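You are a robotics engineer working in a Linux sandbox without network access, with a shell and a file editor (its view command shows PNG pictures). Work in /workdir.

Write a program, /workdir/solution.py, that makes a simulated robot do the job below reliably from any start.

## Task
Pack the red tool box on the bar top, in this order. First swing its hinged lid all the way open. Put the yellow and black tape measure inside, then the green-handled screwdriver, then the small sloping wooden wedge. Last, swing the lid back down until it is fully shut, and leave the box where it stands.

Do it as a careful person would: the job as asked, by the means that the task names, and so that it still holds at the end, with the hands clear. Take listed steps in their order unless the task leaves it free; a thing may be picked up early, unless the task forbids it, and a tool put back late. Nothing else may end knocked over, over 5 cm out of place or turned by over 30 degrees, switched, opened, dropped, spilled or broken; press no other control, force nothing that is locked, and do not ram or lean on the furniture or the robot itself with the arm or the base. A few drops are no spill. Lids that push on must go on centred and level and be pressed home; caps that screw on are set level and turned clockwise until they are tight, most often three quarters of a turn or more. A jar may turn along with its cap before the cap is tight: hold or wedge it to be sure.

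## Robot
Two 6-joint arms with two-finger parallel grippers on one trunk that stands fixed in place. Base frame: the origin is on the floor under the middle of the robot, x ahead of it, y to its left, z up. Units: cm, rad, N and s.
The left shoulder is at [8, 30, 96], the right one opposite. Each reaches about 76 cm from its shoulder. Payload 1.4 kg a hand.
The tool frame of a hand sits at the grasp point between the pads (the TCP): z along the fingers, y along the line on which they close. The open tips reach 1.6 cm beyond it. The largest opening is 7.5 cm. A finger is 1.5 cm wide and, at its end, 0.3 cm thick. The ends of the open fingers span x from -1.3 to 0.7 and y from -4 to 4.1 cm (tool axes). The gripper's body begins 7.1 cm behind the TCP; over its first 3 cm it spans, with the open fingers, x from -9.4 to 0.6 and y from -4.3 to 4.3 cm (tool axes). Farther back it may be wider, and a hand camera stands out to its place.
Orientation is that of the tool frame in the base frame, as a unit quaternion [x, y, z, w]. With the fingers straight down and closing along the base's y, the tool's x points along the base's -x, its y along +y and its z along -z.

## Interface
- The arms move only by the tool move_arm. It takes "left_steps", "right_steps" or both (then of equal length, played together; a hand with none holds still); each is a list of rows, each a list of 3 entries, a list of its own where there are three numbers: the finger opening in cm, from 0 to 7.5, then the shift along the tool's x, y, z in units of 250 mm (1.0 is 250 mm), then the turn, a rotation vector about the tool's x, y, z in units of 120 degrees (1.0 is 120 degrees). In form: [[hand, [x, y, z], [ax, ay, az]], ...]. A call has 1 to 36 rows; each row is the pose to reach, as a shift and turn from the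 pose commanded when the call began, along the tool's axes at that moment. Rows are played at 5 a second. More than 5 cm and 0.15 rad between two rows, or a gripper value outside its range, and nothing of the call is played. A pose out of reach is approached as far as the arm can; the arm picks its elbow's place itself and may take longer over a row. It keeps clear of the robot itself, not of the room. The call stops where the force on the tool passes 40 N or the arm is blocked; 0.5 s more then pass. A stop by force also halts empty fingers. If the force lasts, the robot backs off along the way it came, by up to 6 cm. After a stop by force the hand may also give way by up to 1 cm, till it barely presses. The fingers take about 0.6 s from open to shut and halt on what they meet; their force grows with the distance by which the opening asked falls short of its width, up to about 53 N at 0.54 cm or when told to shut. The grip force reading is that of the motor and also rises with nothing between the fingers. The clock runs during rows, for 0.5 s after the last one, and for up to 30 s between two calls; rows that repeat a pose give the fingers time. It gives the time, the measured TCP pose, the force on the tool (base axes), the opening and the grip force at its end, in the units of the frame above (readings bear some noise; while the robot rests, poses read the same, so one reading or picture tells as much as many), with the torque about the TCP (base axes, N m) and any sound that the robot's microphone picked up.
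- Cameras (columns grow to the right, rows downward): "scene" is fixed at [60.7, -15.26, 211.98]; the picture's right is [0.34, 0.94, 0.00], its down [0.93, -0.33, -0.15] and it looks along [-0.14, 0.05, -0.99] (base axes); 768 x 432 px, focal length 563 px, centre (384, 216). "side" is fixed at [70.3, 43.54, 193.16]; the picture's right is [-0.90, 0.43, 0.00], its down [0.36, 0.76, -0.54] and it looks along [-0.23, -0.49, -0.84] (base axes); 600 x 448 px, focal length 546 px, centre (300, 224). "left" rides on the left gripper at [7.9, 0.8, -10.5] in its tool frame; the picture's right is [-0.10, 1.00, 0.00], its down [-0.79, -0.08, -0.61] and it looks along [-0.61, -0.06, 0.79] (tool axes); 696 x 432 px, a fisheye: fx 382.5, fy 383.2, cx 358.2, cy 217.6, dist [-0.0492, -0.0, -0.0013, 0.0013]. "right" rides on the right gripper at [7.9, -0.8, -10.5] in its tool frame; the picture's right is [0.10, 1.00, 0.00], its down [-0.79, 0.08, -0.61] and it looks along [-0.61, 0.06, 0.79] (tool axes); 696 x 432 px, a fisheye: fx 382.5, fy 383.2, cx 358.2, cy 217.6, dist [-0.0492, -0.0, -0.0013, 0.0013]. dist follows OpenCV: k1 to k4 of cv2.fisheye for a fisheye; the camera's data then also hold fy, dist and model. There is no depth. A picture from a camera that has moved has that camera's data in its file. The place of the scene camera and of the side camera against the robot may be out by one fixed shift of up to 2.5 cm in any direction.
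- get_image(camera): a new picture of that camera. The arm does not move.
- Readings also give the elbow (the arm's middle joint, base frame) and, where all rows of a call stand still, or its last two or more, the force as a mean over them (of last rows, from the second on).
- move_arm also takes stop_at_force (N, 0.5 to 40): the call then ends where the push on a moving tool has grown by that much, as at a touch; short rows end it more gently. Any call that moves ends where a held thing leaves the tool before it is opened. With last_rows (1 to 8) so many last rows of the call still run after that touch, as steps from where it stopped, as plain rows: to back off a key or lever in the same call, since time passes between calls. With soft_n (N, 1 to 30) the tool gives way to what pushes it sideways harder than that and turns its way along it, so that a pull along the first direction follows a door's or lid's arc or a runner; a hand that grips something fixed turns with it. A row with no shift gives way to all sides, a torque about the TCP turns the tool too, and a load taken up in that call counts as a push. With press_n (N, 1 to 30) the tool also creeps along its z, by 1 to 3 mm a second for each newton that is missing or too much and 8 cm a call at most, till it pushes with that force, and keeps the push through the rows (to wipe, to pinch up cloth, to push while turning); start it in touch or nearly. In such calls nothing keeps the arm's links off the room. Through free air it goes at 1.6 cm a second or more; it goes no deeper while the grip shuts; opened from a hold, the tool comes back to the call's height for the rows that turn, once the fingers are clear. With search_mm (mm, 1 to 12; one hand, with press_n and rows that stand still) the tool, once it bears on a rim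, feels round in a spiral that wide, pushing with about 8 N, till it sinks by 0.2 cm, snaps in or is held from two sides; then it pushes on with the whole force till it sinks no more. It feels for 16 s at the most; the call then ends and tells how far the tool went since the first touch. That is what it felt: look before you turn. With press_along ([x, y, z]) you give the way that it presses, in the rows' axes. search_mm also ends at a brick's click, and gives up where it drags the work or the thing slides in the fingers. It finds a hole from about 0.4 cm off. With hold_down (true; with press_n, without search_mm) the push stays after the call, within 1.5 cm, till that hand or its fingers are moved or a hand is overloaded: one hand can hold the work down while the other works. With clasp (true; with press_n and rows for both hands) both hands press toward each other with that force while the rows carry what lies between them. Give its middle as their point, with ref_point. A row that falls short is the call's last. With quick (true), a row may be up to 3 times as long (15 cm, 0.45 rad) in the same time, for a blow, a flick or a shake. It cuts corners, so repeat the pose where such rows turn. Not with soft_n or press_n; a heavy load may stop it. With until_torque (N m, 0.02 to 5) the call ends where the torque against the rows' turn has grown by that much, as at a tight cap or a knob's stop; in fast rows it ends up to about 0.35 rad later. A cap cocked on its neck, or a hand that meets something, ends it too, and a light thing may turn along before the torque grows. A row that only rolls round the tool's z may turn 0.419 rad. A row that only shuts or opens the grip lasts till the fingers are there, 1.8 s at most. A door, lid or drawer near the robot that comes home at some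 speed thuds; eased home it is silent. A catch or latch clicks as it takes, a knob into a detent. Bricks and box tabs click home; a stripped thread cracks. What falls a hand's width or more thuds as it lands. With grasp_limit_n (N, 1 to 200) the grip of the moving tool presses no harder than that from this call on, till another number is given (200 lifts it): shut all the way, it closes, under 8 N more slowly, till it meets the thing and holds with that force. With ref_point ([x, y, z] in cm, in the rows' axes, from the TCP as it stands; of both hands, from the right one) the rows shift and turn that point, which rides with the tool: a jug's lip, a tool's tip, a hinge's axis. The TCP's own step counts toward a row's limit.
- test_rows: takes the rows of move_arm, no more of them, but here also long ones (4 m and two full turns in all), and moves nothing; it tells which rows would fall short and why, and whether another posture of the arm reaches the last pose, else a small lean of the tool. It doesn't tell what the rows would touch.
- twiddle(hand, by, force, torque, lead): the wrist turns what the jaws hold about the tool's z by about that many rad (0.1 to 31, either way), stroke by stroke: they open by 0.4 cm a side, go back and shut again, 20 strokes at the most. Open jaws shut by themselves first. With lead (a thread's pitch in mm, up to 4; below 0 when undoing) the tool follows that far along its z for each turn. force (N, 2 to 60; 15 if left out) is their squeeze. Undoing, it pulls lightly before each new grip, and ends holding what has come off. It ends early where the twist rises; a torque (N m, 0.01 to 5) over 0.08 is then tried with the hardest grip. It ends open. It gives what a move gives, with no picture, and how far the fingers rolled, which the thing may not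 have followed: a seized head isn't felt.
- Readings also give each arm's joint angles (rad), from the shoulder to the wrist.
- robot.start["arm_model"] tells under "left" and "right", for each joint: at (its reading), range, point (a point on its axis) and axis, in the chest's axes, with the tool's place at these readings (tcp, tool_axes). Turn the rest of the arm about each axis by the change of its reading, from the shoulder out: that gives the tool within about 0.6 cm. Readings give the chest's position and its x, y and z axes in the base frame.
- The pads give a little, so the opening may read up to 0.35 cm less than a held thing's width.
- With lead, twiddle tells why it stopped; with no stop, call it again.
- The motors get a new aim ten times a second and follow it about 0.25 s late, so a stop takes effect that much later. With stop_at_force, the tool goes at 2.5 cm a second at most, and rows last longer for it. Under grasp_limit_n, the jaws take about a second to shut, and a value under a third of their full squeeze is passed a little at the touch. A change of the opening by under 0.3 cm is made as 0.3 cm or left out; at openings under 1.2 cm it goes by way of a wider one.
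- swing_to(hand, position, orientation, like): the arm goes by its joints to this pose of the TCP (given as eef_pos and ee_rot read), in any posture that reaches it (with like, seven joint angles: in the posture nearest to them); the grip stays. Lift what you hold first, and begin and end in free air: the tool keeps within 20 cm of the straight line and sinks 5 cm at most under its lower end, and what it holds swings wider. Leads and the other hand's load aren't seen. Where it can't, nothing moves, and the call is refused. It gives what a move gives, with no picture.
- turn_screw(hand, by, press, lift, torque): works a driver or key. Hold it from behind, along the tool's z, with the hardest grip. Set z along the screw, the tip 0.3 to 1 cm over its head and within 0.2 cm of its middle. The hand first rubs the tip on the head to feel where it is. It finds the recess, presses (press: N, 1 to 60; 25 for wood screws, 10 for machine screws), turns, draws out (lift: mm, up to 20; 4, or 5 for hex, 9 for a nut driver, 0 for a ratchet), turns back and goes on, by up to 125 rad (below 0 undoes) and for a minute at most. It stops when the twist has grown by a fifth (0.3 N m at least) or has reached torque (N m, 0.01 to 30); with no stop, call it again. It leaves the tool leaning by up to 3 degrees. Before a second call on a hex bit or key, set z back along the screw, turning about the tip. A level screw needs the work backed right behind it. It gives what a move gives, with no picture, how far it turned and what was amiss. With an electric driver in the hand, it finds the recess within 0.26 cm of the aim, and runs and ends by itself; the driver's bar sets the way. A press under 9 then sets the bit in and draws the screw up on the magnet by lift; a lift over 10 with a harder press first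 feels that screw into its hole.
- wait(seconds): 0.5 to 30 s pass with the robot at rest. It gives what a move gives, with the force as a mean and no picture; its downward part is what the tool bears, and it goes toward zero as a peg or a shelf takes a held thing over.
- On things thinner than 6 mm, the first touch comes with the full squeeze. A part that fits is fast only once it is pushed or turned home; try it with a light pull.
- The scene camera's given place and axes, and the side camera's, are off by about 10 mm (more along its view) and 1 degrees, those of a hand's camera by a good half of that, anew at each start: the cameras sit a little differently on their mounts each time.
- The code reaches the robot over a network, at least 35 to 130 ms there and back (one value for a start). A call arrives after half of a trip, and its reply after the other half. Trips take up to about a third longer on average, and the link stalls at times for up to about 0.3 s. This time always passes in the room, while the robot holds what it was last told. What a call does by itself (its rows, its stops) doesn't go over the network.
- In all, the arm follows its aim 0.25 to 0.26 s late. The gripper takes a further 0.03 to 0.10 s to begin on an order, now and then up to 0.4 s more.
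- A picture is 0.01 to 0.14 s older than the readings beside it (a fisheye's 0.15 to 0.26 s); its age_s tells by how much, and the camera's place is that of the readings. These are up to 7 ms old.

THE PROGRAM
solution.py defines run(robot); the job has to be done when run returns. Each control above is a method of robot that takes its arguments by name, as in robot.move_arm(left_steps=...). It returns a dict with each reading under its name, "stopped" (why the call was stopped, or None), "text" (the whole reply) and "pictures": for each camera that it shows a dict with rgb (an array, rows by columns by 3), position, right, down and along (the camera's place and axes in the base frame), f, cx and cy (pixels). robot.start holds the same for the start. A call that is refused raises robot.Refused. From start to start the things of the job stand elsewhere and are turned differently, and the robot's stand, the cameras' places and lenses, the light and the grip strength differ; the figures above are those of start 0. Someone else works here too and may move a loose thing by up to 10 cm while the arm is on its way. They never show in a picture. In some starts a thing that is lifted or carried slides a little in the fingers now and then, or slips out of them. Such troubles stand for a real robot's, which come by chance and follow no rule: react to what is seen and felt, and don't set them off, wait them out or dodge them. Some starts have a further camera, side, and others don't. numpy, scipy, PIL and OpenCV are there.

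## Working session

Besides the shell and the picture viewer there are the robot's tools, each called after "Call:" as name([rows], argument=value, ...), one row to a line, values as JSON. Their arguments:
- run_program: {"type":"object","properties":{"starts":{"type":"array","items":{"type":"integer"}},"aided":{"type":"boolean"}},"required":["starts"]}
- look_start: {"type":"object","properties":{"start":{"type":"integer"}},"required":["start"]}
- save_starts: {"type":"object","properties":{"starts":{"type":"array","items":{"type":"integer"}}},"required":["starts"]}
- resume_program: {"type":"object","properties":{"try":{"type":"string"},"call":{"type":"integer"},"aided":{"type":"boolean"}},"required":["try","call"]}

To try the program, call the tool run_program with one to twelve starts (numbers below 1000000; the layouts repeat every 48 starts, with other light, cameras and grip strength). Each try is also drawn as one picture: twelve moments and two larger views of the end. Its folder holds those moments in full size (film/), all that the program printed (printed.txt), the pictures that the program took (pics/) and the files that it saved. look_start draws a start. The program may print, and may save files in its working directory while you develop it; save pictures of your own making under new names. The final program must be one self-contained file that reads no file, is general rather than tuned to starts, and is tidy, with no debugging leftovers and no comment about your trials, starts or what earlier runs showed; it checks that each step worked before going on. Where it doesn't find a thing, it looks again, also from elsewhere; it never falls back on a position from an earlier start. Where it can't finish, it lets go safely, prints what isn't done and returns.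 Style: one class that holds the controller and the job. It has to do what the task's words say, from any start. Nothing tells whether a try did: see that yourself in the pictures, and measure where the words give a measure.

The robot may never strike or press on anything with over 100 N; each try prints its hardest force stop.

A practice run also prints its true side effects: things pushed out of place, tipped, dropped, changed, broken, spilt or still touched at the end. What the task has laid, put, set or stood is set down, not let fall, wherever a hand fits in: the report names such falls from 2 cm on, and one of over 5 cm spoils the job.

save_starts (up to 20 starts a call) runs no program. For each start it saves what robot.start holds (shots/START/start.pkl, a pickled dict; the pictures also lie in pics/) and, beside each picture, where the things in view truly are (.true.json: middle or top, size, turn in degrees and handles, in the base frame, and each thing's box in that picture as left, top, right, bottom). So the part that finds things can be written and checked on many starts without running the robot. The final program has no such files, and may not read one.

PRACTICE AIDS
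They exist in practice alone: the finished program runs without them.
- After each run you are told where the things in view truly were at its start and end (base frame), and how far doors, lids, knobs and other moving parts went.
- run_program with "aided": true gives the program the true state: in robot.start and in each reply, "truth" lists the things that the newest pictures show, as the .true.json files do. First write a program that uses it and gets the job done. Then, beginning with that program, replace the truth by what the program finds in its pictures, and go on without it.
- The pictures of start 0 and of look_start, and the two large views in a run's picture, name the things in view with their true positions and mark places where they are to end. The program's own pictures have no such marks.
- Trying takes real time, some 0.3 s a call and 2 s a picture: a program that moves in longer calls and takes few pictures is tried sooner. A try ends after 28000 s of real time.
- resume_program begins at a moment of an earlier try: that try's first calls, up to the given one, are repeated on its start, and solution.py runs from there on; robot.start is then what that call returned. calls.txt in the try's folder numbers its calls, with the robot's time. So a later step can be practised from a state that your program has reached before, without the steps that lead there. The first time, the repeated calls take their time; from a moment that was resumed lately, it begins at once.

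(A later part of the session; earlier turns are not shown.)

```bash
cd /workdir; cat src/b_model.py src/c_motion.py
```

```text
# ---------------------------------------------------------------- the box and the things


def rounded(length, width, radius, height):
    """Points round a rectangle of these half sizes with round corners."""
    arc = np.linspace(0, np.pi / 2, 5)
    corner = np.c_[length - radius * (1 - np.cos(arc)), width - radius * (1 - np.sin(arc)), np.full(5, height)]
    return np.vstack([corner * signs for signs in grid((1, -1), (1, -1), (1,))])


def turned(*rings):
    """Points on circles about the z axis, each given as radius and height."""
    arc = np.linspace(0, 2 * np.pi, 24, endpoint=False)
    return np.array([(radius * np.cos(a), radius * np.sin(a), height) for radius, height in rings for a in arc])


def beads(points, radius):
    return np.c_[points, np.full(len(points), radius)]


TOP = 89.5                       # height of the bar top
FLOOR = 0.4                      # of the box's floor over it
RIM = 12.4
HINGE = np.array([0, -10.6, RIM])
AJAR, FULLY_OPEN = 16, 105       # degrees; when it is ajar, one hand passes the lid to the other
LID_MOMENT, LID_BALANCE = 100, 67    # N cm of its weight about the hinge at most, and degrees at which it has none
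LID = solid(np.vstack([rounded(20.3, 10.45, 1.65, 12.6)] + [
    rounded(20.3 - inset, 10.45 - inset, 1.65 - 0.6 * inset, 16.87 + 1.22 * np.sin(arc))
    for arc in np.linspace(0, np.pi / 2, 5) for inset in [0.29 + 1.76 * (1 - np.cos(arc))]]))
BODY = solid(np.vstack([rounded(20.25, 10.43, 1.6, RIM), rounded(19.56, 9.85, 1.6, 0.35), rounded(19.16, 9.45, 1.2, 0)]))
MOUTH = solid(grid((-19, 19), (-9, 9), (RIM - 0.1, RIM)))
WALLS = [((0, 10.2, 6.2), (20.3, 0.7, 6.2)), ((0, -10, 6.2), (20.3, 0.5, 6.2)),
         ((19.7, 0, 6.2), (0.6, 10.4, 6.2)), ((-19.7, 0, 6.2), (0.6, 10.4, 6.2))]
LID_BLOCKS = [((0, 0.2, 15.3), (20.3, 10.7, 2.8)), ((0, 0, 19.6), (7.5, 1.5, 1.8))]
FINGER = [solid([(0.7, 0, 1.6), (0.7, 0.25, 1.6), (-0.3, 0, 1.6), (0.7, 0.75, -1), (-2, 0, -2), (0.7, 0, -3)]),
          solid([(0.7, 0, -1), (0.7, 0.75, -1), (-2, 0, -2), (0.7, 2.5, -5.2), (0.7, 2.5, -7), (0.7, 0, -7),
                 (-9.4, 0, -6.5), (-9.4, 2, -6.5)])]


def swung(angle):
    """The lid's pose in the box frame when it is open by so many degrees."""
    return shift(HINGE) @ turn(0, radians(angle)) @ shift(-HINGE)


def new_things():
    """The things to pack, in their order, each about its centre of mass.

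    marks: bodies whose edges border its colour from inside (1) or outside (-1); area: the most cm2 of that colour;
    rests: its ways to lie, the usual one first; grips: point, closing axis, width and degrees by which the fingers
    may be askew; spare: blocks that the fingers keep off."""
    case = np.vstack([rounded(4.1, 3.55, 1.8, height) for height in (-2.2, 2.2)])
    tape = Record(name="tape measure", colour="yellow", area=32, weight=2.0, corners=case,
                  marks=[(solid(turned((3, 2.19), (3, 2.22))), 1), (solid(turned((1.88, 2.36), (1.88, 2.39))), -1),
                         (solid(grid((2.66, 3.02), (-3.6, 3.6), (-1.74, 2.24))), 1),
                         (solid(grid((2.66, 3.02), (-3.6, 3.6), (2.04, 2.24))), 1)],
                  balls=beads(grid((-2.7, 0, 2.9), (-2.2, 0, 2.2), (-0.8, 0.8)), 1.4),
                  rests=[np.eye(4)] + [turn(axis, way * np.pi / 2) for axis in (0, 1) for way in (1, -1)],
                  grips=[((-0.2, 0, 0.5), (0, 1, 0), 7.0, 0), ((0, 0, 0), (0, 0, 1), 4.4, 10)],
                  spare=[((4.5, -1.2, 0), (0.5, 2.8, 0.7))])
    handle = turned((1.3, -7.5), (1.3, 0.9), (0.64, 2.55))[::2, ::-1]
    driver = Record(name="screwdriver", colour="green", area=26, weight=0.9, marks=[(solid(handle), 1)],
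                    corners=np.vstack([handle, turned((0.3, 14.5))[::6, ::-1]]),
                    balls=np.vstack([beads(grid((-6.3, -4, -1.7, 0.6), (0,), (0,)), 1.3),
                                     beads(grid(np.arange(3.1, 15, 1.85), (0,), (0,)), 0.4)]),
                    rests=[np.eye(4)], grips=[((-1.2, 0, 0), (0, 1, 0), 2.6, 20)], spare=[])
    prism = np.array([(x, y, z) for x, z in ((-7.33, -1.67), (3.67, -1.67), (3.67, 3.33)) for y in (-1.8, 1.8)])
    slope = np.arctan2(5, 11)
    wedge = Record(name="wedge", colour="wood", area=52, weight=0.6, marks=[(solid(prism), 1)], corners=prism,
                   balls=beads([(x, y, z) for x, z in ((-6.8, -1.2), (-3.4, -1.2), (0, -1.2), (3.2, -1.2), (3.2, 0.8),
                                                       (3.2, 2.8), (0, 1.2), (-3.4, -0.4)) for y in (-1.3, 1.3)], 0.5),
                   rests=[np.eye(4), turn(0, np.pi / 2), turn(0, -np.pi / 2), turn(1, np.pi + slope), turn(1, np.pi / 2)],
                   grips=[((0.6, 0, 0.2), (0, 1, 0), 3.6, 16), ((0, 0, 0), (-np.sin(slope / 2), 0, np.cos(slope / 2)), 3.2, 8)],
                   spare=[])
    for thing in (tape, driver, wedge):
        thing.pose, thing.packed = None, False
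    return [tape, driver, wedge]


def lowest(pose, thing):
    """The height of a thing's lowest point."""
    return (pose[..., 2, :3] @ thing.corners.T).min(-1) + pose[..., 2, 3]


def level(pose):
    """The upright pose on the bar top that is nearest to a pose."""
    return shift(*pose[:2, 3], TOP) @ turn(2, np.arctan2(pose[1, 0], pose[0, 0]))


class Packer:
    """Controls both arms and does the job."""

    def __init__(self, robot):
        self.robot = robot
        self.random = np.random.default_rng(0)
        self.left, self.right = self.arms = [self.new_arm("left", -1), self.new_arm("right", 1)]
        self.note(robot.start)
        for arm in self.arms:
            arm.lens = robot.start["pictures"][arm.name]
            arm.mount = arm.stated_mount = inv(self.tool(arm)) @ camera_pose(arm.lens)
        self.box = None
        self.lid = 0.0
        self.things = new_things()
        self.fixed = {name: None for name in robot.start["pictures"] if name not in ("left", "right")}

    @staticmethod
    def new_arm(name, side):
        return Record(name=name, side=side, offsets=np.zeros(6), base=np.zeros(3), opening=WIDE, held=None,
                      force=np.zeros(3), views=[], brightest=0)

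    # ------------------------------------------------------------ where the arms are

    def note(self, reply):
        for arm in self.arms:
            arm.q = np.delete(reply[arm.name + "_joint angles"], 2)
            arm.width = reply[arm.name + "_gripper_width"]

    def links(self, arm, q):
        return [shift(arm.base) @ frame for frame in chain(arm.side, q + arm.offsets)]

    def tool(self, arm, q=None):
        return self.links(arm, arm.q if q is None else q)[3]

    def joints(self, arm, pose):
        return unchain(arm.side, shift(-arm.base) @ pose) - arm.offsets

    @staticmethod
    def slack(arm, q):
        """How far joint angles are from the ends of their ranges; negative if there are none or beyond."""
        room = np.minimum(q + np.minimum(arm.offsets, 0) - FREE_LOW, FREE_HIGH - q - np.maximum(arm.offsets, 0))
        return np.nan_to_num(room.min(-1), nan=-1)

    def blocks(self, arm):
        """What an arm has to keep clear of, as (name, pose, half sizes)."""
        other = self.right if arm is self.left else self.left
        frames = self.links(other, other.q)
        blocks = [("trunk", shift(-2, 0, 130), (5, 5, 45))]
        for link, balls in arm_balls(other.opening):
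            blocks.append(("arm", *bound(frames[link], balls + [0, 0, 0, 1.5])))
        if self.box is not None:
            blocks += [("box", self.box @ shift(middle), half) for middle, half in WALLS]
            blocks += [("lid", self.box @ swung(self.lid) @ shift(middle), half) for middle, half in LID_BLOCKS]
        for thing in self.things:
            if thing.pose is not None and thing is not arm.held:
                blocks.append((thing.name, *bound(thing.pose, thing.balls)))
                blocks += [("part of " + thing.name, thing.pose @ shift(middle), half) for middle, half in thing.spare]
        return blocks

    def room(self, arm, q, opening=None, load=None, touch=(), ignore=()):
        """Clearances at a stack of joint angles: of everything, and of fingertips and load from the top alone.

        load is a thing with its poses in the hand; the fingers may meet the blocks named in touch."""
        frames = self.links(arm, q)
        parts = arm_balls(arm.opening if opening is None else opening)
        if load or arm.held:
            thing, in_hand = load or (arm.held, arm.held.in_hand)
            frames.append(frames[3] @ in_hand)
            parts.append((4, thing.balls))
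        starts = np.cumsum([0] + [len(balls) for _, balls in parts])
        hand, fingers, ends = starts[3], starts[6], starts[7]
        points = np.concatenate([carry(frames[link], balls[:, :3]) for link, balls in parts], 1)
        radii = np.concatenate([balls[:, 3] for _, balls in parts])
        heights = points[..., 2] - radii - TOP
        own = distance(points[:, hand:], frames[0] @ shift(0, 0, 8), (4, 4.5, 20)) - radii[hand:]
        clear = np.minimum(heights[:, :ends].min(1), own.min(1))
        middles, spans = points.mean(0), radii + norm(points - points.mean(0), axis=-1).max(0)
        for name, pose, half in self.blocks(arm):
            near = (distance(middles, pose, half) - spans < 6) & (name not in ignore)
            near[fingers:] &= name not in touch
            if near.any():
                clear = np.minimum(clear, (distance(points[:, near], pose, half) - radii[near]).min(1))
        return np.minimum(clear, 6), heights[:, ends:].min(1)

    # ------------------------------------------------------------ moving

    def restart(self, arm):
        """Makes the pose where the arm is its commanded one, so that rows count from a known pose."""
        pose = chain(arm.side, np.clip(arm.q, LOWEST + 0.02, HIGHEST - 0.02))[3]
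        try:
            self.note(self.robot.swing_to(hand=arm.name, position=pose[:3, 3].tolist(),
                                          orientation=Rotation.from_matrix(pose[:3, :3]).as_quat().tolist(),
                                          like=np.insert(arm.q, 2, 0).tolist()))
        except self.robot.Refused:
            pass
        arm.sent, arm.goal, arm.command = pose, arm.q, unchain(arm.side, pose)
        arm.bias, arm.way = np.zeros(6), np.zeros(6)

    def play(self, arm, path, pace=4.0, forces=None, rest=1):
        """Moves through a list of joint angles, by at most pace cm a row; tells whether nothing stopped it.

        The commands lead the angles by the joints' friction, by the sag learned so far, and by their give under
        the forces that the TCP is to bear; the last of these forces is kept up afterwards."""
        path = np.atleast_2d(path)
        forces = np.broadcast_to(arm.force if forces is None else forces, (len(path), 3))
        places = self.tool(arm, path[:, None] + 1e-4 * np.eye(7)[:, 1:])[..., :3, 3]
        loads = np.einsum("njk,nk->nj", places[:, 1:] - places[:, :1], forces) / 1e-4 / STIFFNESS
        arm.force = forces[-1]
        leads = []
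        for before, after in zip(np.vstack([arm.goal, path[:-1]]), path):
            arm.way = np.where(abs(after - before) > 1e-3, np.sign(after - before), arm.way)
            leads.append(FRICTION * arm.way)
        commands = np.vstack([arm.command, np.clip(path + leads + arm.bias + loads, LOWEST + 0.01, HIGHEST - 0.01)])
        commands[:, 2] = np.maximum(commands[:, 2], 0.35)
        fine = np.vstack([commands[0]] + [np.linspace(a, b, 2 + int(abs(b - a).max() / 0.03))[1:]
                                          for a, b in zip(commands, commands[1:])])
        poses = chain(arm.side, fine)[3]
        steps = untwist(inv(poses[:-1]) @ poses[1:])
        efforts = np.r_[0, np.cumsum(np.max([norm(steps[:, :3], axis=1) / pace + 1e-9,
                                             norm(steps[:, 3:], axis=1) / min(0.135, 0.05 * pace),
                                             abs(np.diff(fine, axis=0)).max(1) / 0.15], 0))]
        count = int(np.ceil(efforts[-1]))
        speeds = np.minimum(1, 0.4 * np.minimum(np.arange(count + 2) + 1, count + 2 - np.arange(count + 2)))
        marks = np.cumsum(speeds if count > 1 else [1.0])
        rows = np.stack([np.interp(marks / marks[-1] * efforts[-1], efforts, joint) for joint in fine.T], -1)
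        poses = chain(arm.side, np.vstack([rows] + [rows[-1]] * rest))[3]
        for chunk in np.array_split(poses, int(np.ceil(len(poses) / 36))):
            steps = untwist(inv(arm.sent) @ chunk)
            reply = self.robot.move_arm(**{arm.name + "_steps": [
                [float(arm.opening), (step[:3] / 25).tolist(), (step[3:] / radians(120)).tolist()] for step in steps]})
            self.note(reply)
            arm.sent = chunk[-1]
            if reply["stopped"] or any("out of reach" in key for key in reply):
                self.restart(arm)
                return False
        arm.goal, arm.command = path[-1], commands[-1]
        return True

    def settle(self, arm, within=0.2, tries=5):
        """Corrects the command until the TCP is within so many cm (along each tool axis) of its goal."""
        for _ in range(tries):
            miss = untwist(inv(self.tool(arm)) @ self.tool(arm, arm.goal))
            if (abs(miss[:3]) < within).all() and norm(miss[3:]) < 0.03:
                return True
            error = arm.goal - arm.q
            error[abs(error) < [0.0012, 0.002, 0.002, 0.003, 0.003, 0.005]] = 0
            arm.bias = np.clip(arm.bias + np.where(error * arm.way < 0, 0.4, 0.9) * error, -MOST_BIAS, MOST_BIAS)
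            arm.way = np.where(error == 0, arm.way, np.sign(error))
            if not self.play(arm, arm.goal, rest=0):
                break
        return False

    def grip(self, arm, opening, gently=False):
        for step in np.linspace(min(arm.width, WIDE), opening, 3)[1:] if gently else [opening]:
            arm.opening = step
            self.play(arm, arm.goal, rest=3)

    def line(self, arm, first, last):
        """Joint angles along the straight way between two poses, or None if the arm can't follow it."""
        step = untwist(inv(first) @ last)
        q = self.joints(arm, between(first, last, 1 + int(norm(step[:3]) + 12 * norm(step[3:]))))
        return q if self.slack(arm, q).min() > -0.04 else None

    def slide(self, arm, pose, pace=1.5, forces=None):
        path = self.line(arm, self.tool(arm, arm.goal), pose)
        return path is not None and self.play(arm, path, pace, forces)

    def shaft(self, arm, pose, rise, opening, touch=()):
        """Joint angles that lead from a pose up by so many cm, at first in the fingers' plane; or None."""
        count, shares = 250, np.linspace(0, 1, 11)[:, None]
        up = np.eye(3)[2] - pose[2, 1] * pose[:3, 1]
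        bends = self.random.normal(size=(count, 1, 6)) * [4, 4, 0, 0.17, 0.17, 0.17] * np.linspace(0, rise / 10, count)[:, None, None]
        bends = (bends * shares ** 2).reshape(-1, 6)
        places = pose[:3, 3] + np.tile(shares * rise * up / up[2], (count, 1))
        q = self.joints(arm, shift(places) @ twist(bends) @ shift(-pose[:3, 3]) @ pose).reshape(count, -1, 6)
        q = q[self.slack(arm, q).min(1) > min(0, self.slack(arm, q[0, 0]) - 0.01)]
        if not len(q):
            return None
        clear = self.room(arm, q.reshape(-1, 6), opening, touch=touch)[0].reshape(q.shape[:2])
        best = ((np.maximum(3 - clear, 0) ** 2).mean(1) + np.linspace(0, 0.3, len(q))).argmin()
        return q[best] if clear[best].min() > min(0.8, clear[best, 0] - 0.1) else None

    def route(self, arm, goal, margin=3.5):
        """A smooth way to the goal's joint angles that keeps clear of everything, or None.

        What is held stays low and over the bar top."""
        def curve(knots, count):
            t = np.linspace(0, 1, count)[:, None]
            return ([1, 4, 6, 4, 1] * t ** np.arange(5) * (1 - t) ** np.arange(4, -1, -1)) @ knots

        def rate(paths):
            flat = paths.reshape(-1, 6)
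            clear = np.minimum(*self.room(arm, flat)).reshape(paths.shape[:2])
            places = self.tool(arm, flat)[:, :3, 3].reshape(len(paths), -1, 3)
            strides = norm(np.diff(places, axis=1), axis=-1) + 10 * norm(np.diff(paths, axis=1), axis=-1)
            strain = np.maximum(margin - clear, 0) ** 2 + 100 * np.maximum(-self.slack(arm, paths), 0)
            if arm.held:
                strain += np.maximum(self.edge() + 5 - places[..., 0], 0) + 0.03 * (places[..., 2] - TOP)
            return (strides * (1 + strain[:, 1:] + strain[:, :-1])).sum(1), clear.min(1)

        straight = np.linspace(arm.goal, goal, 5)
        needed = min(2.0, 0.7 * rate(straight[None, [0, 4]])[1][0])
        if not arm.held and rate(curve(straight, 40)[None])[1][0] > min(margin, needed / 0.71 + 2 * (needed == 2)):
            return curve(straight, 40)
        for boldness in (0.25, 0.5, 0.8):
            best, mean, spread = straight, straight, boldness * np.array([0, 1, 1, 1, 0])[:, None] * np.ones(6)
            for _ in range(14):
                knots = np.concatenate([[best], mean + spread * self.random.normal(size=(60, 5, 6))])
                elite = knots[np.argsort(rate(curve(knots, 20))[0])[:8]]
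                best, mean, spread = elite[0], elite.mean(0), 0.5 * spread + 0.5 * elite.std(0)
            path = curve(best, 80)
            if rate(path[None])[1][0] > needed and self.slack(arm, path[8:-8]).min() > -0.045:
                return path
        return None

    def travel(self, arm, goal, margin=3.5):
        path = self.route(arm, goal, margin) if self.slack(arm, goal) > -0.04 else None
        return path is not None and self.play(arm, path, 2.5 if arm.held else 4.0, rest=2)

    def park(self, arm):
        """Draws the arm back to its side, from where its camera overlooks that part of the top."""
        goal = self.joints(arm, shift(29, -35 * arm.side, 111) @ aim(0, 27))
        if abs(goal - arm.goal).max() > 0.1:
            self.travel(arm, goal)
            arm.bias = np.zeros(6)
        if arm.opening < WIDE:
            self.grip(arm, WIDE)

    def edge(self):
        """The top reaches at least as near to the robot as the box that stands on it."""
        return carry(self.box, BODY.corners)[:, 0].min()

    def viewpoints(self, arm, points, reach, margin=3.5, steep=20):
        """Joint angles from which the hand's camera sees points from about that far, with their merits."""
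        count = 4000
        middle = points.mean(0)
        bearing = np.degrees(np.arctan2(middle[1] + 30 * arm.side, middle[0] - 6))
        heading, dip, roll = self.random.uniform([bearing - 60, steep, -80], [bearing + 60, 85, 80], (count, 3)).T
        cameras = (shift(middle) @ aim(heading, 90 - dip, roll + 90) @ turn(0, -0.25)
                   @ shift(self.random.uniform(0.8, 1.25, (count, 1)) * reach * [0, np.sin(0.25), -np.cos(0.25)]))
        q = self.joints(arm, cameras @ inv(arm.mount))
        possible = self.slack(arm, q) > 0.05
        if possible.any():
            possible[possible] = np.minimum(*self.room(arm, q[possible])) > margin
        q, cameras = q[possible], cameras[possible]
        height, width = arm.lens["rgb"].shape[:2]
        pixels = np.clip(project(arm.lens, carry(inv(cameras), points)), 0, [width - 1, height - 1]).astype(int)
        return q, cameras, ~swell(self.blind(arm), 12)[pixels[..., 1], pixels[..., 0]]

    def blind(self, arm):
        """The pixels of a hand's camera that show nothing of the room: fingers, gripper and borders."""
        mask = np.ones(arm.lens["rgb"].shape[:2], bool)
        mask[3:-70, 3:-3] = False
        mask |= rays(arm.lens, np.indices(mask.shape)[::-1].transpose(1, 2, 0))[..., 2] < np.cos(1.0)
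        for way in (1, -1):
            for part in FINGER:
                mask |= paint(arm.lens, part, inv(arm.mount) @ np.diag([1.0, way, 1, 1]) @ shift(0, arm.width / 2, 0))
        return mask
```

```bash
cd /workdir; cat src/d_see.py src/e_survey.py
```

```text
    # ------------------------------------------------------------ seeing

    def look(self, arm):
        return self.view(self.robot.get_image(camera=arm.name)["pictures"][arm.name], arm)

    def view(self, picture, arm=None, camera=None, q=None):
        """A picture with its colours, its camera's pose and the pixels that show nothing of the room."""
        view = Record(picture=picture, arm=arm, masks=colours(picture), hidden=np.ones(picture["rgb"].shape[:2], bool),
                      camera=camera_pose(picture) if camera is None else camera, box_parts=None)
        view.hidden[4:-4, 4:-4] = False
        if arm:
            view.q = arm.q if q is None else q
            view.camera, view.hidden = self.tool(arm, view.q) @ arm.mount, swell(self.blind(arm), 7)
            if arm.width > WIDE - 0.05 and not arm.held:
                grey = cv2.GaussianBlur(picture["rgb"].astype("f4").mean(2), (0, 0), 0.8)
                arm.brightest = np.maximum(arm.brightest, grey)
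        return view

    def fixed_views(self):
        for name, camera in self.fixed.items():
            yield self.view(self.robot.get_image(camera=name)["pictures"][name], camera=camera)

    @staticmethod
    def spot(view, mask, height):
        """Where the ray through the middle of a mask comes down to a height."""
        ray = view.camera[:3, :3] @ rays(view.picture, np.argwhere(mask).mean(0)[::-1])
        return view.camera[:3, 3] + ray * (height - view.camera[2, 3]) / min(ray[2], -1e-3)

    @staticmethod
    def box_parts(view):
        """The borders of lid and body that a view shows."""
        if view.box_parts is None:
            lid = filled(np.any([np.zeros_like(view.hidden)] + blobs(view.masks.lid, 400), 0))
            dark = cv2.morphologyEx(view.masks.dark.astype("u1"), cv2.MORPH_OPEN, np.ones((5, 5))) > 0
            dark = np.any([lid] + [blob for blob in blobs(dark | lid, 400) if (blob & lid).any()], 0)
            view.box_parts = [(LID, outline(view.picture, lid, view.hidden)),
                              (BODY, outline(view.picture, dark, view.hidden | swell(lid, 4), 400))]
        return view.box_parts

    def match_box(self, view, box, lid, loose, tilt=0.007):
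        """Fits box and lid to a view, from a guess that may be off by about loose cm and tilt rad."""
        def place(values):
            body = inv(view.camera) @ box @ twist(values[..., :6])
            return [body @ swung(lid + values[..., 6]), body]

        parts = self.box_parts(view)
        spread = np.array([loose, loose, 60 * tilt, tilt, tilt, 0.03 * loose, 0.01 if lid == 0 else 5])
        values = fit(place, spread, parts, 15 + 5 * loose, 16)[0]
        poses = place(values)
        sound = len(parts[0][1].rays) > 40 and (abs(values) < 4 * spread).all()
        return Record(box=box @ twist(values[:6]), lid=lid + values[6], score=sound * agreement(parts[:1], poses, 2.5),
                      support=sound * agreement(parts, poses, 2.5) * sum(len(border.rays) for _, border in parts))

    def find_box(self, views):
        """Searches views for the shut box, whose lip is on the side toward the robot; tells whether they agree."""
        guesses = []
        for view in views:
            for blob in blobs(view.masks.lid, 1500)[:1]:
                start = level(shift(self.spot(view, blob, TOP + 15)))
                found = [self.match_box(view, start @ turn(2, yaw), 0, 8, 0.03) for yaw in np.arange(0.2, np.pi, 0.4)]
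                guesses += [level(match.box) for match in sorted(found, key=lambda match: -match.support)[:2]]
        most = 0
        for box in guesses:
            found = [self.match_box(view, box, 0, 2.5, 0.035) for view in views]
            good = [match.box for match in found if match.score > 0.5]
            if len(good) > 1 and sum(match.support for match in found) > most:
                most, self.box = sum(match.support for match in found), level(np.mean(good, 0))
        if most and self.box[0, 1] > 0:
            self.box = self.box @ turn(2, np.pi)
        return most > 0

    def follow_box(self, view, lids=None, loose=0.7):
        """Corrects the box's pose and the lid's angle by a view; tells whether it showed them."""
        best = max((self.match_box(view, level(self.box), lid, loose) for lid in lids or [self.lid]),
                   key=lambda match: match.support)
        if best.score > 0.45:
            self.box, self.lid = best.box, best.lid
        return best.score > 0.45

    def bearing(self, view):
        """A camera's pose in the frame of the shut box, with the root of its firmness; None if it isn't clear."""
        start, parts, found = inv(view.camera) @ self.box, self.box_parts(view), []
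        for first, coarse in [(np.zeros(6), 12)] + [(np.r_[0, 0, 0, way, 0], 30) for way in grid((-0.05, 0.05), (-0.05, 0.05))]:
            values, firmness = fit(lambda values: [twist(values) @ start] * 2, [2, 2, 2, 0.06, 0.06, 0.06], parts, coarse, 20, first)
            pose = twist(values) @ start
            found.append((agreement(parts, [pose] * 2, 1.5), pose, firmness))
        _, pose, firmness = max(found, key=lambda entry: entry[0])
        if agreement(parts[:1], [pose]) < 0.5 or len(parts[0][1].rays) < 50:
            return None
        spread = inv(firmness + np.diag([0.01] * 3 + [10] * 3)) + np.diag([0.07] * 3 + [0.003] * 3) ** 2
        return Record(q=view.q, camera=inv(pose), root=np.linalg.cholesky(inv(spread)).T)

    def calibrate(self):
        """Fits the box's pose and each arm's joint offsets, base shift and camera mount to the views of the box.

        The open fingers stay dark in all of a hand's pictures; their tips show how its camera sits."""
        corners = np.array([[0.55, -WIDE / 2, TIP], [0.55, WIDE / 2, TIP]])
        tips = [fingertips(arm.brightest, project(arm.lens, carry(inv(arm.stated_mount), corners))) for arm in self.arms]
        spread = np.r_[0.02, 0.02, 0.02, 0.04, 0.04, 0.08, 0.8, 0.8, 1.0, [0.5] * 3, [0.013] * 3]
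        box = self.box = level(self.box)
        bearings = [list(filter(None, [self.bearing(self.view(view.picture, arm, q=view.q)) for view in arm.views]))
                    for arm in self.arms]

        def errors(values):
            self.box = shift(*values[:2], 0) @ box @ turn(2, values[2])
            found = [values[:3] / [20, 20, 1]]
            for arm, own, pixels, views in zip(self.arms, values[3:].reshape(2, -1), tips, bearings):
                arm.offsets, arm.base, arm.mount = own[:6], own[6:9], arm.stated_mount @ twist(own[9:])
                found += [own / spread, np.nan_to_num(pixels - project(arm.lens, carry(inv(arm.mount), corners))).ravel() / 0.4]
                if views:
                    cameras = self.tool(arm, np.array([seen.q for seen in views])) @ arm.mount
                    misses = untwist(inv(cameras) @ self.box @ [seen.camera for seen in views])
                    found += [seen.root @ miss for seen, miss in zip(views, misses)]
            return np.concatenate(found)

        errors(least_squares(errors, np.zeros(33), loss="soft_l1", f_scale=2, x_scale=np.r_[1, 1, 0.03, spread, spread]).x)
        return [len(views) for views in bearings]

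    @staticmethod
    def match_thing(view, thing, blob, guesses, pivot, spread):
        """The pose that best lays a thing on a blob of its colour, and how well; earlier guesses are preferred."""
        border = outline(view.picture, blob, view.hidden)
        parts = [(body, Record(rays=border.rays, normals=way * border.normals, focal=border.focal))
                 for body, way in thing.marks]
        best, found = 0, None
        for guess, favour in guesses:
            frame = shift(guess[:3, 3]) if pivot is None else pivot

            def place(values):
                return [inv(view.camera) @ frame @ twist(values) @ inv(frame) @ guess] * len(parts)

            values = fit(place, spread, parts, 0.3 * np.sqrt(blob.sum()) + 2, 12)[0]
            poses = place(values)
            score = agreement(parts, poses, 1.5) + favour
            if score > best and (abs(values) < 3.5 * np.array(spread)).all():
                painted = paint(view.picture, parts[0][0], poses[0])
                shown = painted & ~view.hidden
                if shown.sum() > 0.4 * painted.sum() and filled(blob)[shown].mean() > 0.7:
                    best, found = score, view.camera @ poses[0]
            if best > 0.8 and favour > 0.05:
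                break
        return found, best

    def sight(self, view, thing):
        """Corrects the pose of a thing at rest by a view; tells whether it showed."""
        mask = getattr(view.masks, thing.colour)
        middle = thing.marks[0][0].corners.mean(0)
        best, found = 0.55, None
        for blob in blobs(swell(mask, 1), 80):
            spot = self.spot(view, blob, TOP + 2)
            area = blob.sum() * (norm(spot - view.camera[:3, 3]) / view.picture["f"]) ** 2
            if not (0.12 < area / thing.area < 1.6 and self.edge() - 5 < spot[0] < 100 and abs(spot[1]) < 90):
                continue
            blob = blob & mask if len(thing.marks) > 1 else filled(blob & mask)
            known = thing.pose is not None and norm(thing.pose[:3, 3] - spot) < 7
            guesses = [(shift(0, 0, TOP - lowest(thing.pose, thing)) @ thing.pose, 0.12)] if known else []
            for rest in thing.rests:
                start = shift(self.spot(view, blob, TOP + carry(rest, middle)[2] - lowest(rest, thing)))
                guesses += [(start @ turn(2, yaw) @ rest @ shift(-middle), 0.04 * (rest is thing.rests[0]))
                            for yaw in np.arange(8) * np.pi / 4]
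            pose, score = self.match_thing(view, thing, blob, guesses, None, [3, 3, 0.7, 0.012, 0.012, 0.5])
            if score > best:
                best, found = score, pose
        if found is not None:
            thing.pose = found
        return found is not None

    def sight_held(self, arm):
        """Corrects how the held thing sits in the fingers; tells whether it is still there."""
        thing, view, tool = arm.held, self.look(arm), self.tool(arm)
        guess = tool @ thing.in_hand
        blob = getattr(view.masks, thing.colour) & swell(paint(view.picture, solid(thing.corners), inv(view.camera) @ guess), 45)
        pose, score = self.match_thing(view, thing, blob, [(guess, 0)], tool, [1.2, 0.2, 1.2, 0.1, 0.35, 0.1])
        if score > 0.4:
            thing.in_hand = inv(tool) @ pose
        return arm.width > 1

    def shows_inside(self, view, thing):
        """Whether a thing's colour shows through the mouth of the box."""
        mask = getattr(view.masks, thing.colour) & ~view.hidden & paint(view.picture, MOUTH, inv(view.camera) @ self.box)
        mask = cv2.morphologyEx(mask.astype("u1"), cv2.MORPH_OPEN, np.ones((3, 3))) > 0
        for blob in blobs(mask, 40)[:1]:
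            spot = self.spot(view, blob, TOP + 3)
            return blob.sum() * (norm(spot - view.camera[:3, 3]) / view.picture["f"]) ** 2 > 0.15 * thing.area
        return False

    def inside(self, pose):
        return bool((abs(carry(inv(self.box), pose[:3, 3])) < [19.5, 10, RIM - 2]).all())

    # ------------------------------------------------------------ getting to know the place

    def survey(self):
        """Finds the box and the things, and learns how the arms and cameras truly stand."""
        for arm in self.arms:
            self.restart(arm)
            self.slide(arm, shift(0, 0, max(0, TOP + 10 - self.tool(arm)[2, 3])) @ self.tool(arm), 3)
        for heading in (35, 15, 55):
            for arm in self.arms:
                self.travel(arm, self.joints(arm, shift(28, -31 * arm.side, 116) @ aim(heading * arm.side, 42)))
                arm.views.append(self.look(arm))
            fixed = list(self.fixed_views())
            if self.find_box(self.left.views + self.right.views + fixed):
                break
        else:
            raise RuntimeError("the box wasn't found")
        self.calibrate()
        for arm in self.arms:
            self.park(arm)
            arm.views.append(self.look(arm))
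            for thing in self.things:
                self.sight(arm.views[-1], thing)
        for count in (2, 3, 2, 2):
            for arm in self.arms:
                self.circle_box(arm, count)
            if min(self.calibrate()) > 5:
                break
        if min(self.calibrate()) < 4:
            raise RuntimeError("the box wasn't seen clearly")
        for name, view in zip(self.fixed, fixed):
            match = self.match_box(view, self.box, 0, 2.5, 0.02)
            self.fixed[name] = self.box @ inv(match.box) @ view.camera if match.score > 0.6 else None

    def circle_box(self, arm, count):
        """Takes pictures of the box from postures that differ from the earlier ones."""
        points = carry(self.box, grid((-20, -7, 7, 20), (-10, 10), (0, 17)))
        q, _, seen = self.viewpoints(arm, points, 45, 6, 15)
        tried = [view.q for view in arm.views]
        for _ in range(count if len(q) else 0):
            novelty = norm((q[:, None] - tried) * [2, 1, 1, 1, 1, 0.6], axis=-1).min(1)
            tried.append(q[(seen.mean(1) + 0.35 * np.minimum(novelty, 1.5)).argmax()])
            if self.travel(arm, tried[-1], 5):
                arm.views.append(self.look(arm))
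        self.park(arm)

    def inspect(self, arm, points, reach, steep):
        """A view of points from about that far, if it can be with no part of the box in between; or None."""
        q, cameras, seen = self.viewpoints(arm, points, reach, 4, steep)
        if not len(q):
            return None
        sightlines = np.linspace(cameras[:, :3, 3], points[-1], 20)[:-2]
        gaps = np.min([distance(sightlines, pose, half) for name, pose, half in self.blocks(arm) if name in ("box", "lid")], (0, 1))
        merit = seen.mean(1) - 0.05 * norm(q - arm.goal, axis=1) - (gaps < 1)
        return self.look(arm) if self.travel(arm, q[merit.argmax()]) else None

    def check_box(self):
        """Measures the box's pose and the lid's angle afresh."""
        points = carry(self.box, np.vstack([grid((-20, 0, 20), (-10, 10), (0, RIM)),
                                            carry(swung(self.lid), grid((-20, 20, 0), (-10, 12), (15,)))]))
        for arm in self.arms * 2:
            view = self.inspect(arm, points, self.random.uniform(42, 55), 10)
            lids = [1, 35, 70, FULLY_OPEN]
            found = view and (self.follow_box(view, lids) or self.follow_box(view, lids, 5) and self.follow_box(view))
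            self.park(arm)
            if found:
                return
        raise RuntimeError("the box wasn't seen")

    def search(self, thing):
        """Views in which to look for a thing, from the nearest at hand to a sweep over the top."""
        known = self.box[:3, 3] if thing.pose is None else thing.pose[:3, 3]
        arms = sorted(self.arms, key=lambda arm: arm.side * known[1])
        yield self.look(arms[0])
        for arm in arms:
            self.park(arm)
            yield self.look(arm)
        yield from self.fixed_views()
        spots = [known, *carry(self.box, [(-10, 0, 0), (10, 0, 0)]),
                 *grid((self.edge() + 10, self.edge() + 28), known[1] + np.array([-15, 15, -40, 40]), (TOP,))]
        for spot in spots:
            for arm in sorted(self.arms, key=lambda arm: arm.side * spot[1]):
                view = self.inspect(arm, [*spot[:2], TOP + 2] + grid((-7, 7, 0), (-7, 7, 0), (0,)), 30, 30)
                if view:
                    yield view
                    self.park(arm)
        yield from self.fixed_views()

    def locate(self, thing):
        """Finds a thing, and notes whether it is in the box."""
        for view in self.search(thing):
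            if self.sight(view, thing):
                thing.packed = self.inside(thing.pose)
                return
            if self.lid > 90 and self.shows_inside(view, thing):
                thing.packed = True
                return
        raise RuntimeError(f"the {thing.name} wasn't found")
```

```bash
cd /workdir; cat src/f_lid.py src/g_plan.py
```

```text
    # ------------------------------------------------------------ the lid
    # The left hand lifts it ajar by its lip; from there on the right hand has its end between the fingers.

    def hook(self, facing, angle, out, below=0.0):
        """The left tool's pose when its lower fingertip is so far out from the box's front, under the lip."""
        lip = (swung(angle) @ [0, 10.45, 12.6, 1])[..., :3]
        tip = shift(0.2, -np.sign(facing[2, 1]) * WIDE / 2, TIP)
        return self.box @ shift(lip) @ shift(0, out, -below) @ facing @ inv(tip)

    def cage(self, seat, angle, depth):
        """The right tool's pose when the lid's near end lies so deep between its fingers."""
        return self.box @ swung(angle) @ seat @ shift(0, 0, depth)

    def choose(self, arm, options, poses, checked):
        """The option whose poses the arm reaches with most to spare; the first few must be clear of things."""
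        def merit(option):
            q = self.joints(arm, poses(option[0]))
            slack = self.slack(arm, q).min()
            clear = self.room(arm, q[:checked], touch=("lid", "box"))[0].min() if slack > -0.04 else 0
            return min(slack, 0.2) + 0.1 * min(clear, 2.5) - option[1] if clear > 0.5 else -np.inf

        best = max(options, key=merit)
        if merit(best) == -np.inf:
            raise RuntimeError("the lid is out of reach")
        return best[0]

    def choose_facing(self):
        options = [(aim(slant - 90, tilt, roll), 0.003 * abs(slant) + 0.004 * (88 - tilt))
                   for slant, tilt, roll in grid(range(-40, 41, 5), (88, 80), (90, -90))]
        return self.choose(self.left, options, lambda facing: np.array(
            [self.hook(facing, angle, out, 1) for angle, out in ((0, 5), (0, 0), (AJAR, 5), (AJAR + 4, -1))]), 3)

    def choose_seat(self):
        options = [(shift(-20.3, HINGE[1] + radius, 15.35) @ aim(slant, 90, -90), 0.002 * abs(slant) + 0.01 * abs(radius - 16))
                   for radius, slant in grid((13, 14.5, 16, 17.5), range(-45, 46, 5))]
        steps = [(AJAR, -5), (AJAR, 2), (FULLY_OPEN, -5)] + [(angle, 2) for angle in range(AJAR - 4, FULLY_OPEN + 9, 8)]
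        return self.choose(self.right, options, lambda seat: np.array([self.cage(seat, *step) for step in steps]), 1)

    def swing(self, arm, poses, angles, radius, pace):
        """Moves through poses while bearing the lid at these angles, so far from its hinge."""
        q = self.joints(arm, poses)
        lifts = LID_MOMENT * np.sin(radians(LID_BALANCE - angles)) / radius
        forces = lifts[:, None] * (self.box @ swung(angles))[:, :3, 2]
        self.lid = angles[-1]
        return self.slack(arm, q).min() > -0.05 and self.play(arm, q, pace, forces, rest=2)

    def swing_hook(self, facing, first, last):
        angles = np.linspace(first, last, 12)
        return self.swing(self.left, self.hook(facing, angles, np.interp(angles, (4, 10), (0.05, -1))), angles, 21.5, 1.0)

    def swing_cage(self, seat, first, last):
        angles = np.linspace(first, last, 2 + int(abs(last - first) / 3))
        return self.swing(self.right, self.cage(seat, angles, 2), angles, seat[1, 3] - HINGE[1], 1.4)

    def lift_lip(self, facing, angle, deeper=0.0):
        """Puts the left fingertip under the lip and raises the lid to an angle."""
        arm = self.left
        if not self.travel(arm, self.joints(arm, self.hook(facing, self.lid, 5, 1.2))):
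            return False
        self.follow_box(self.look(arm))
        start, out = max(self.lid, 0), 0.05 - deeper if self.lid < 5 else -1
        for gap in (1.8, 0.6, 0):
            if not self.slide(arm, self.hook(facing, start, out + gap, 1.2), 1.0):
                return False
            self.settle(arm, 0.15 if gap and start < 5 else 0.5)
        return self.swing_hook(facing, start, angle)

    def leave_lip(self, facing, lower):
        """Takes the left hand away from the lip, after letting the lid down if it bears it."""
        if lower:
            self.swing_hook(facing, max(self.lid, 1), 0)
        for out in (0, 5):
            self.slide(self.left, self.hook(facing, self.lid, out, 1.5), 1.2, np.zeros(3))
        self.park(self.left)

    def enter_cage(self, seat):
        """Slides the right fingers round the lid's end, where the hand's camera shows it."""
        arm = self.right
        for _ in range(2):
            if not (self.follow_box(self.look(arm), [self.lid, 1]) and self.lid > 9
                    and self.slide(arm, self.cage(seat, self.lid, -4))):
                return False
            self.settle(arm, 0.25)
        if not self.slide(arm, self.cage(seat, self.lid, 2), 1.2):
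            return False
        self.grip(arm, 6.5, gently=True)
        return True

    def leave_cage(self, seat):
        arm = self.right
        arm.force = np.zeros(3)
        self.grip(arm, WIDE, gently=True)
        self.follow_box(self.look(arm))
        for depth in (2, -5):
            self.slide(arm, self.cage(seat, self.lid, depth), 1.2)
        self.park(arm)

    def open_lid(self):
        for attempt in range(5):
            shut, seat = self.lid < 9, self.choose_seat()
            ready = self.travel(self.right, self.joints(self.right, self.cage(seat, max(self.lid, AJAR), -5)))
            facing = self.choose_facing() if shut else None
            if ready and shut:
                ready = self.lift_lip(facing, AJAR, 0.15 * attempt)
            caged = ready and self.enter_cage(seat) and self.swing_cage(seat, self.lid, min(self.lid + 5, FULLY_OPEN))
            if shut:
                self.leave_lip(facing, lower=not caged)
            if caged:
                self.swing_cage(seat, self.lid, FULLY_OPEN + 1)
                self.lid = FULLY_OPEN
                self.leave_cage(seat)
            self.park(self.right)
            self.check_box()
            if self.lid > FULLY_OPEN - 3:
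                return
        raise RuntimeError("the lid didn't open")

    def shut_lid(self):
        for _ in range(4):
            self.check_box()
            if self.lid < 2:
                return
            seat = self.choose_seat()
            if (self.travel(self.right, self.joints(self.right, self.cage(seat, self.lid, -5))) and self.enter_cage(seat)
                    and self.swing_cage(seat, self.lid, AJAR)):
                facing = self.choose_facing()
                hooked = self.lift_lip(facing, AJAR + 3)
                if not hooked:
                    self.leave_lip(facing, lower=False)
                    self.swing_cage(seat, self.lid, 3)
                self.leave_cage(seat)
                if hooked:
                    self.leave_lip(facing, lower=True)
            self.park(self.right)
        raise RuntimeError("the lid didn't shut")

    # ------------------------------------------------------------ planning the way of a thing

    @staticmethod
    def grasps(thing):
        """All ways to take a thing as it lies: tool poses, with their awkwardness and the kind of hold they give.

        holds has the thing's pose in the hand for each kind, once the fingers have set it straight."""
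        point, axis, width, play = min(thing.grips, key=lambda grip: grip[2] + 20 * abs(thing.pose[2, :3] @ grip[1]))
        across, opening = thing.pose[:3, :3] @ axis, min(width + 2.3, WIDE)
        skews = play * (grid((0, 0.5, -0.5, 1, -1), (0, 0.5, -0.5)) if play else np.zeros((1, 2)))
        pitch, flip = grid(range(-55, 56, 5), (0, 180)).T
        tools = (shift(carry(thing.pose, point)) @ turn(2, np.arctan2(-across[0], across[1]) + radians(skews[:, :1]))
                 @ turn(0, radians(skews[:, 1:])) @ aim(0, pitch, flip)).reshape(-1, 4, 4)
        ends = carry(tools, grid((-0.4, 0.7), (-opening / 2, opening / 2), (TIP,)))[..., 2].min(1)
        lifts = np.maximum(lowest(thing.pose, thing) + 0.25 - ends, 0)
        tools = tools @ shift(0, 0, lifts / tools[:, 2, 2])
        over = (carry(thing.pose, thing.corners)[:, 2].max() + 0.6 - ends - lifts) / -tools[:, 2, 2]
        return Record(tools=tools, over=over, kind=np.tile(np.arange(len(pitch)), len(skews)), width=width, opening=opening,
                      cost=np.repeat(abs(skews) @ [0.04, 0.12], len(pitch)) + np.tile((pitch / 70) ** 2, len(skews)),
                      holds=inv(tools[:len(pitch)]) @ thing.pose)

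    def strain(self, arm, tools, approaches, **conditions):
        """A cost for tool poses, by how tight reach and room are there and on the approach; inf where they fail."""
        q = [self.joints(arm, poses) for poses in (tools, approaches)]
        slack = np.minimum(*[self.slack(arm, angles) for angles in q])
        cost, able = np.full(len(tools), np.inf), np.flatnonzero(slack > 0.01)[:5000]
        if len(able):
            (clear, heights), (above, _) = [self.room(arm, angles[able], **conditions) for angles in q]
            clear = np.minimum(clear, above)
            cost[able] = np.where((clear > 0.9) & (heights > -0.6), 0.4 * np.maximum(2.8 - clear, 0) ** 2
                                  + 5 * np.maximum(0.12 - slack[able], 0), np.inf)
        return cost

    def grasp_costs(self, arm, thing, grasps, moves, which):
        """The costs of some grasps (columns) after each of a stack of moves of the thing over the top (rows)."""
        tools = moves[:, None] @ grasps.tools[which]
        approaches = tools @ shift(0, 0, -grasps.over[which] - 2)
        ignore = ("arm",) if len(moves) == 1 else ("arm", thing.name, "part of " + thing.name)
        costs = self.strain(arm, tools.reshape(-1, 4, 4), approaches.reshape(-1, 4, 4), opening=grasps.opening,
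                            touch=(thing.name,), ignore=ignore)
        return costs.reshape(len(moves), -1) + grasps.cost[which]

    def landings(self, arm, thing, holds, opening, spot=None):
        """Ways to set a thing down in the box, or at a spot on the top, the best first: tool poses, kinds, costs."""
        count = 80000 if spot is None else 2000
        tilts = self.random.normal(size=(count, 6)) * [0, 0, 0, 1, 1, 0] * self.random.uniform(0, 0.4, (count, 1))
        x, y, yaw = self.random.uniform(-1, 1, (3, count))
        if spot is None:
            frames, floor = level(self.box) @ shift(16 * x, 7 * y, 0) @ turn(2, np.pi * yaw), self.box[2, 3] + FLOOR
        else:
            frames, floor, tilts = shift(x, y, 0) @ spot @ turn(2, 0.05 * yaw), TOP, 0.6 * tilts
        lying = inv(level(thing.pose)) @ thing.pose
        poses = frames @ twist(tilts) @ lying
        poses[:, 2, 3] += floor - lowest(poses, thing)
        kinds = self.random.integers(len(holds), size=count)
        tools = poses @ inv(holds)[kinds]
        drops = np.maximum(poses[:, 2, 3] - floor - (lying[2, 3] - lowest(lying, thing)), 0)
        costs = drops + 2 * np.maximum(drops - 1.2, 0) + norm(tilts, axis=1) + 8 * (opening == WIDE) * abs(tools[:, 2, 1])
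        able = np.flatnonzero((self.slack(arm, self.joints(arm, tools)) > 0.01) & (drops < 3.5) & (norm(tilts, axis=1) < 0.8))
        if spot is None:
            able = able[(abs(carry(inv(self.box) @ poses[able], thing.balls[:, :3])[..., :2]).max(1) < [18, 8.4]).all(1)]
        able = able[np.argsort(costs[able] * self.random.uniform(0, 1, len(able)))][:5000]
        costs = costs[able] + self.strain(arm, tools[able], shift(0, 0, 3) @ tools[able], opening=opening,
                                          load=(thing, holds[kinds[able]]), ignore=("arm", thing.name, "part of " + thing.name))
        order = np.argsort(costs)[:np.isfinite(costs).sum()]
        return Record(tools=tools[able[order]], kinds=kinds[able[order]], costs=costs[order])

    def vacant(self, thing, moves, margin):
        """Which of a stack of moves leave a thing well on the top, and clear of the box and the other things."""
        points = carry(moves @ thing.pose, thing.balls[:, :3])
        gaps = [distance(points, pose, half).min(1) for name, pose, half in self.blocks(self.left)
                if name != "arm" and thing.name not in name]
        outside = distance(points, self.box, (20, 10, 20)).min(1) > 0
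        return outside & (np.min(gaps, 0) > margin) & (points[..., 0].min(1) > self.edge() + 2.5)

    def bare(self, thing, moves):
        """Which of a stack of moves bring a thing to where the parked hands see nothing but the bare top."""
        points = carry(moves @ thing.pose, thing.balls[:, :3]) * [1, 1, 0] + [0, 0, TOP]
        points = (points[:, :, None] + grid((-1, 3), (-3, 3), (0,))).reshape(len(moves), -1, 3)
        seen = norm(points - thing.pose[:3, 3], axis=-1) < 7
        for arm in self.arms:
            self.park(arm)
            view = self.look(arm)
            taken = cv2.morphologyEx(np.any(list(vars(view.masks).values()), 0).astype("u1"), cv2.MORPH_OPEN, np.ones((5, 5)))
            pixels = np.clip(project(view.picture, carry(inv(view.camera), points)), 0, np.array(taken.shape[::-1]) - 1).astype(int)
            seen |= ~((taken > 0) | view.hidden)[pixels[..., 1], pixels[..., 0]]
        return seen.mean(1) > 0.85

    def pushes(self, arm, thing):
        """Pushes with the shut fingers that the arm can give a thing: first and last tool poses, cost, and the
        thing's moves if the fingertip sticks to it and it goes a little less or more than that far."""
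        count, gap = 4000, 2.0
        flat = carry(thing.pose, thing.corners)[:, :2]
        hull = ConvexHull(flat)
        lengths = norm(np.diff(flat[hull.simplices], axis=1)[:, 0], axis=1)
        sides = self.random.choice(len(lengths), count, p=lengths / lengths.sum())
        share, slant, stroke, heading, tilt, roll = self.random.uniform([0.1, -0.4, 2, -50, 5, -90], [0.9, 0.4, 7, 50, 55, 90], (count, 6)).T
        first, last = (flat[hull.simplices[sides]] @ [1, 1j]).T
        contact, way = first + share * (last - first), -(hull.equations[sides, :2] @ [1, 1j]) * np.exp(1j * slant)
        middle = thing.pose[:2, 3] @ [1, 1j]
        lever, spin, moves = contact - middle, 0, []
        for step in range(1, 7):
            spin = spin + (np.conj(lever) * way).imag * stroke / 5 / (np.var(flat, 0).sum() + abs(lever) ** 2)
            lever = (contact - middle) * np.exp(1j * spin)
            centre = contact + way * stroke * step / 5 - lever
            moves.append(shift(centre.real, centre.imag, 0) @ turn(2, spin) @ shift(-middle.real, -middle.imag, 0))
        facing = aim(np.degrees(np.angle(middle - 6 + 30j * arm.side)) + heading, tilt, roll) @ shift(-0.2, 0, -TIP)
        start, touch, end = [shift((contact + way * far).real, (contact + way * far).imag, lowest(thing.pose, thing) + 0.9) @ facing
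                             for far in (-gap - 0.5, -0.5, stroke - 0.5)]
        cost = (self.strain(arm, start, shift(0, 0, 5) @ start, opening=0, ignore=("arm",))
                + self.strain(arm, touch, touch, opening=0, touch=(thing.name,), ignore=("arm",))
                + self.strain(arm, end, shift(0, 0, 5) @ end, opening=0, ignore=("arm", thing.name, "part of " + thing.name)))
        cost = 0.3 * cost + 0.1 * stroke + 0.15 * np.maximum(centre.real - middle.real, 0)
        able = np.flatnonzero(np.isfinite(cost) & self.vacant(thing, moves[-1], 3))[:200]
        return Record(start=start[able], end=end[able], cost=cost[able], moves=[moves[k][able] for k in (3, 5)])

    def plan(self, thing):
        """The next move for a thing: into the box, or else to a spot or a turn from which that goes better."""
        grasps = self.grasps(thing)
        plain, every = np.arange(len(grasps.holds)), np.arange(len(grasps.tools))
        taking, stowing, options = {}, {}, []
        for arm in self.arms:
            landings = self.landings(arm, thing, grasps.holds, grasps.opening)
            stowing[arm.name] = np.full(len(plain), np.inf)
            np.minimum.at(stowing[arm.name], landings.kinds, landings.costs)
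            taking[arm.name] = self.grasp_costs(arm, thing, grasps, np.eye(4)[None], every)[0]
            costs = taking[arm.name] + stowing[arm.name][grasps.kind]
            options.append(Record(cost=costs.min(), arm=arm, grasps=grasps, grasp=costs.argmin(), spot=None))

        def prospects(moves, detour):
            return np.min([(self.grasp_costs(arm, thing, grasps, moves, plain) + np.minimum(stowing[arm.name], detour)).min(1)
                           for arm in self.arms], 0)

        takers = [arm for arm in self.arms if np.isfinite(taking[arm.name]).any()]
        if takers and min(option.cost for option in options) > 4:
            x, y, yaw = self.random.uniform([self.edge() + 5, -42, 0], [self.edge() + 22, 42, 2 * np.pi], (1200, 3)).T
            moves = shift(x, y + self.box[1, 3], TOP) @ turn(2, yaw) @ inv(level(thing.pose))
            moves = moves[self.vacant(thing, moves, 5)]
            moves = moves[self.bare(thing, moves)][:250]
            later = prospects(moves, np.inf) if len(moves) > 1 else []
            for arm in takers if len(later) else []:
                which = np.argsort(taking[arm.name])[:min(np.isfinite(taking[arm.name]).sum(), 40)]
                costs = self.grasp_costs(arm, thing, grasps, moves, which) + taking[arm.name][which] + later[:, None]
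                move, grasp = np.unravel_index(costs.argmin(), costs.shape)
                options.append(Record(cost=0.5 * costs.min() + 0.5 * later[move] + 2, arm=arm, grasps=grasps,
                                      grasp=which[grasp], spot=moves[move] @ level(thing.pose)))
        if min(option.cost for option in options) > 12:
            for arm in self.arms:
                pushes = self.pushes(arm, thing)
                if len(pushes.cost) > 1:
                    costs = pushes.cost + np.mean([np.minimum(prospects(moves, 5), 12) for moves in pushes.moves], 0)
                    costs += 0.1 * (pushes.moves[0] @ thing.pose)[:, 0, 3]
                    options.append(Record(cost=costs.min(), arm=arm, grasps=None, start=pushes.start[costs.argmin()],
                                          end=pushes.end[costs.argmin()]))
        best = min(options, key=lambda option: option.cost)
        if best.cost == np.inf:
            raise RuntimeError(f"the {thing.name} is out of reach")
        return best
```

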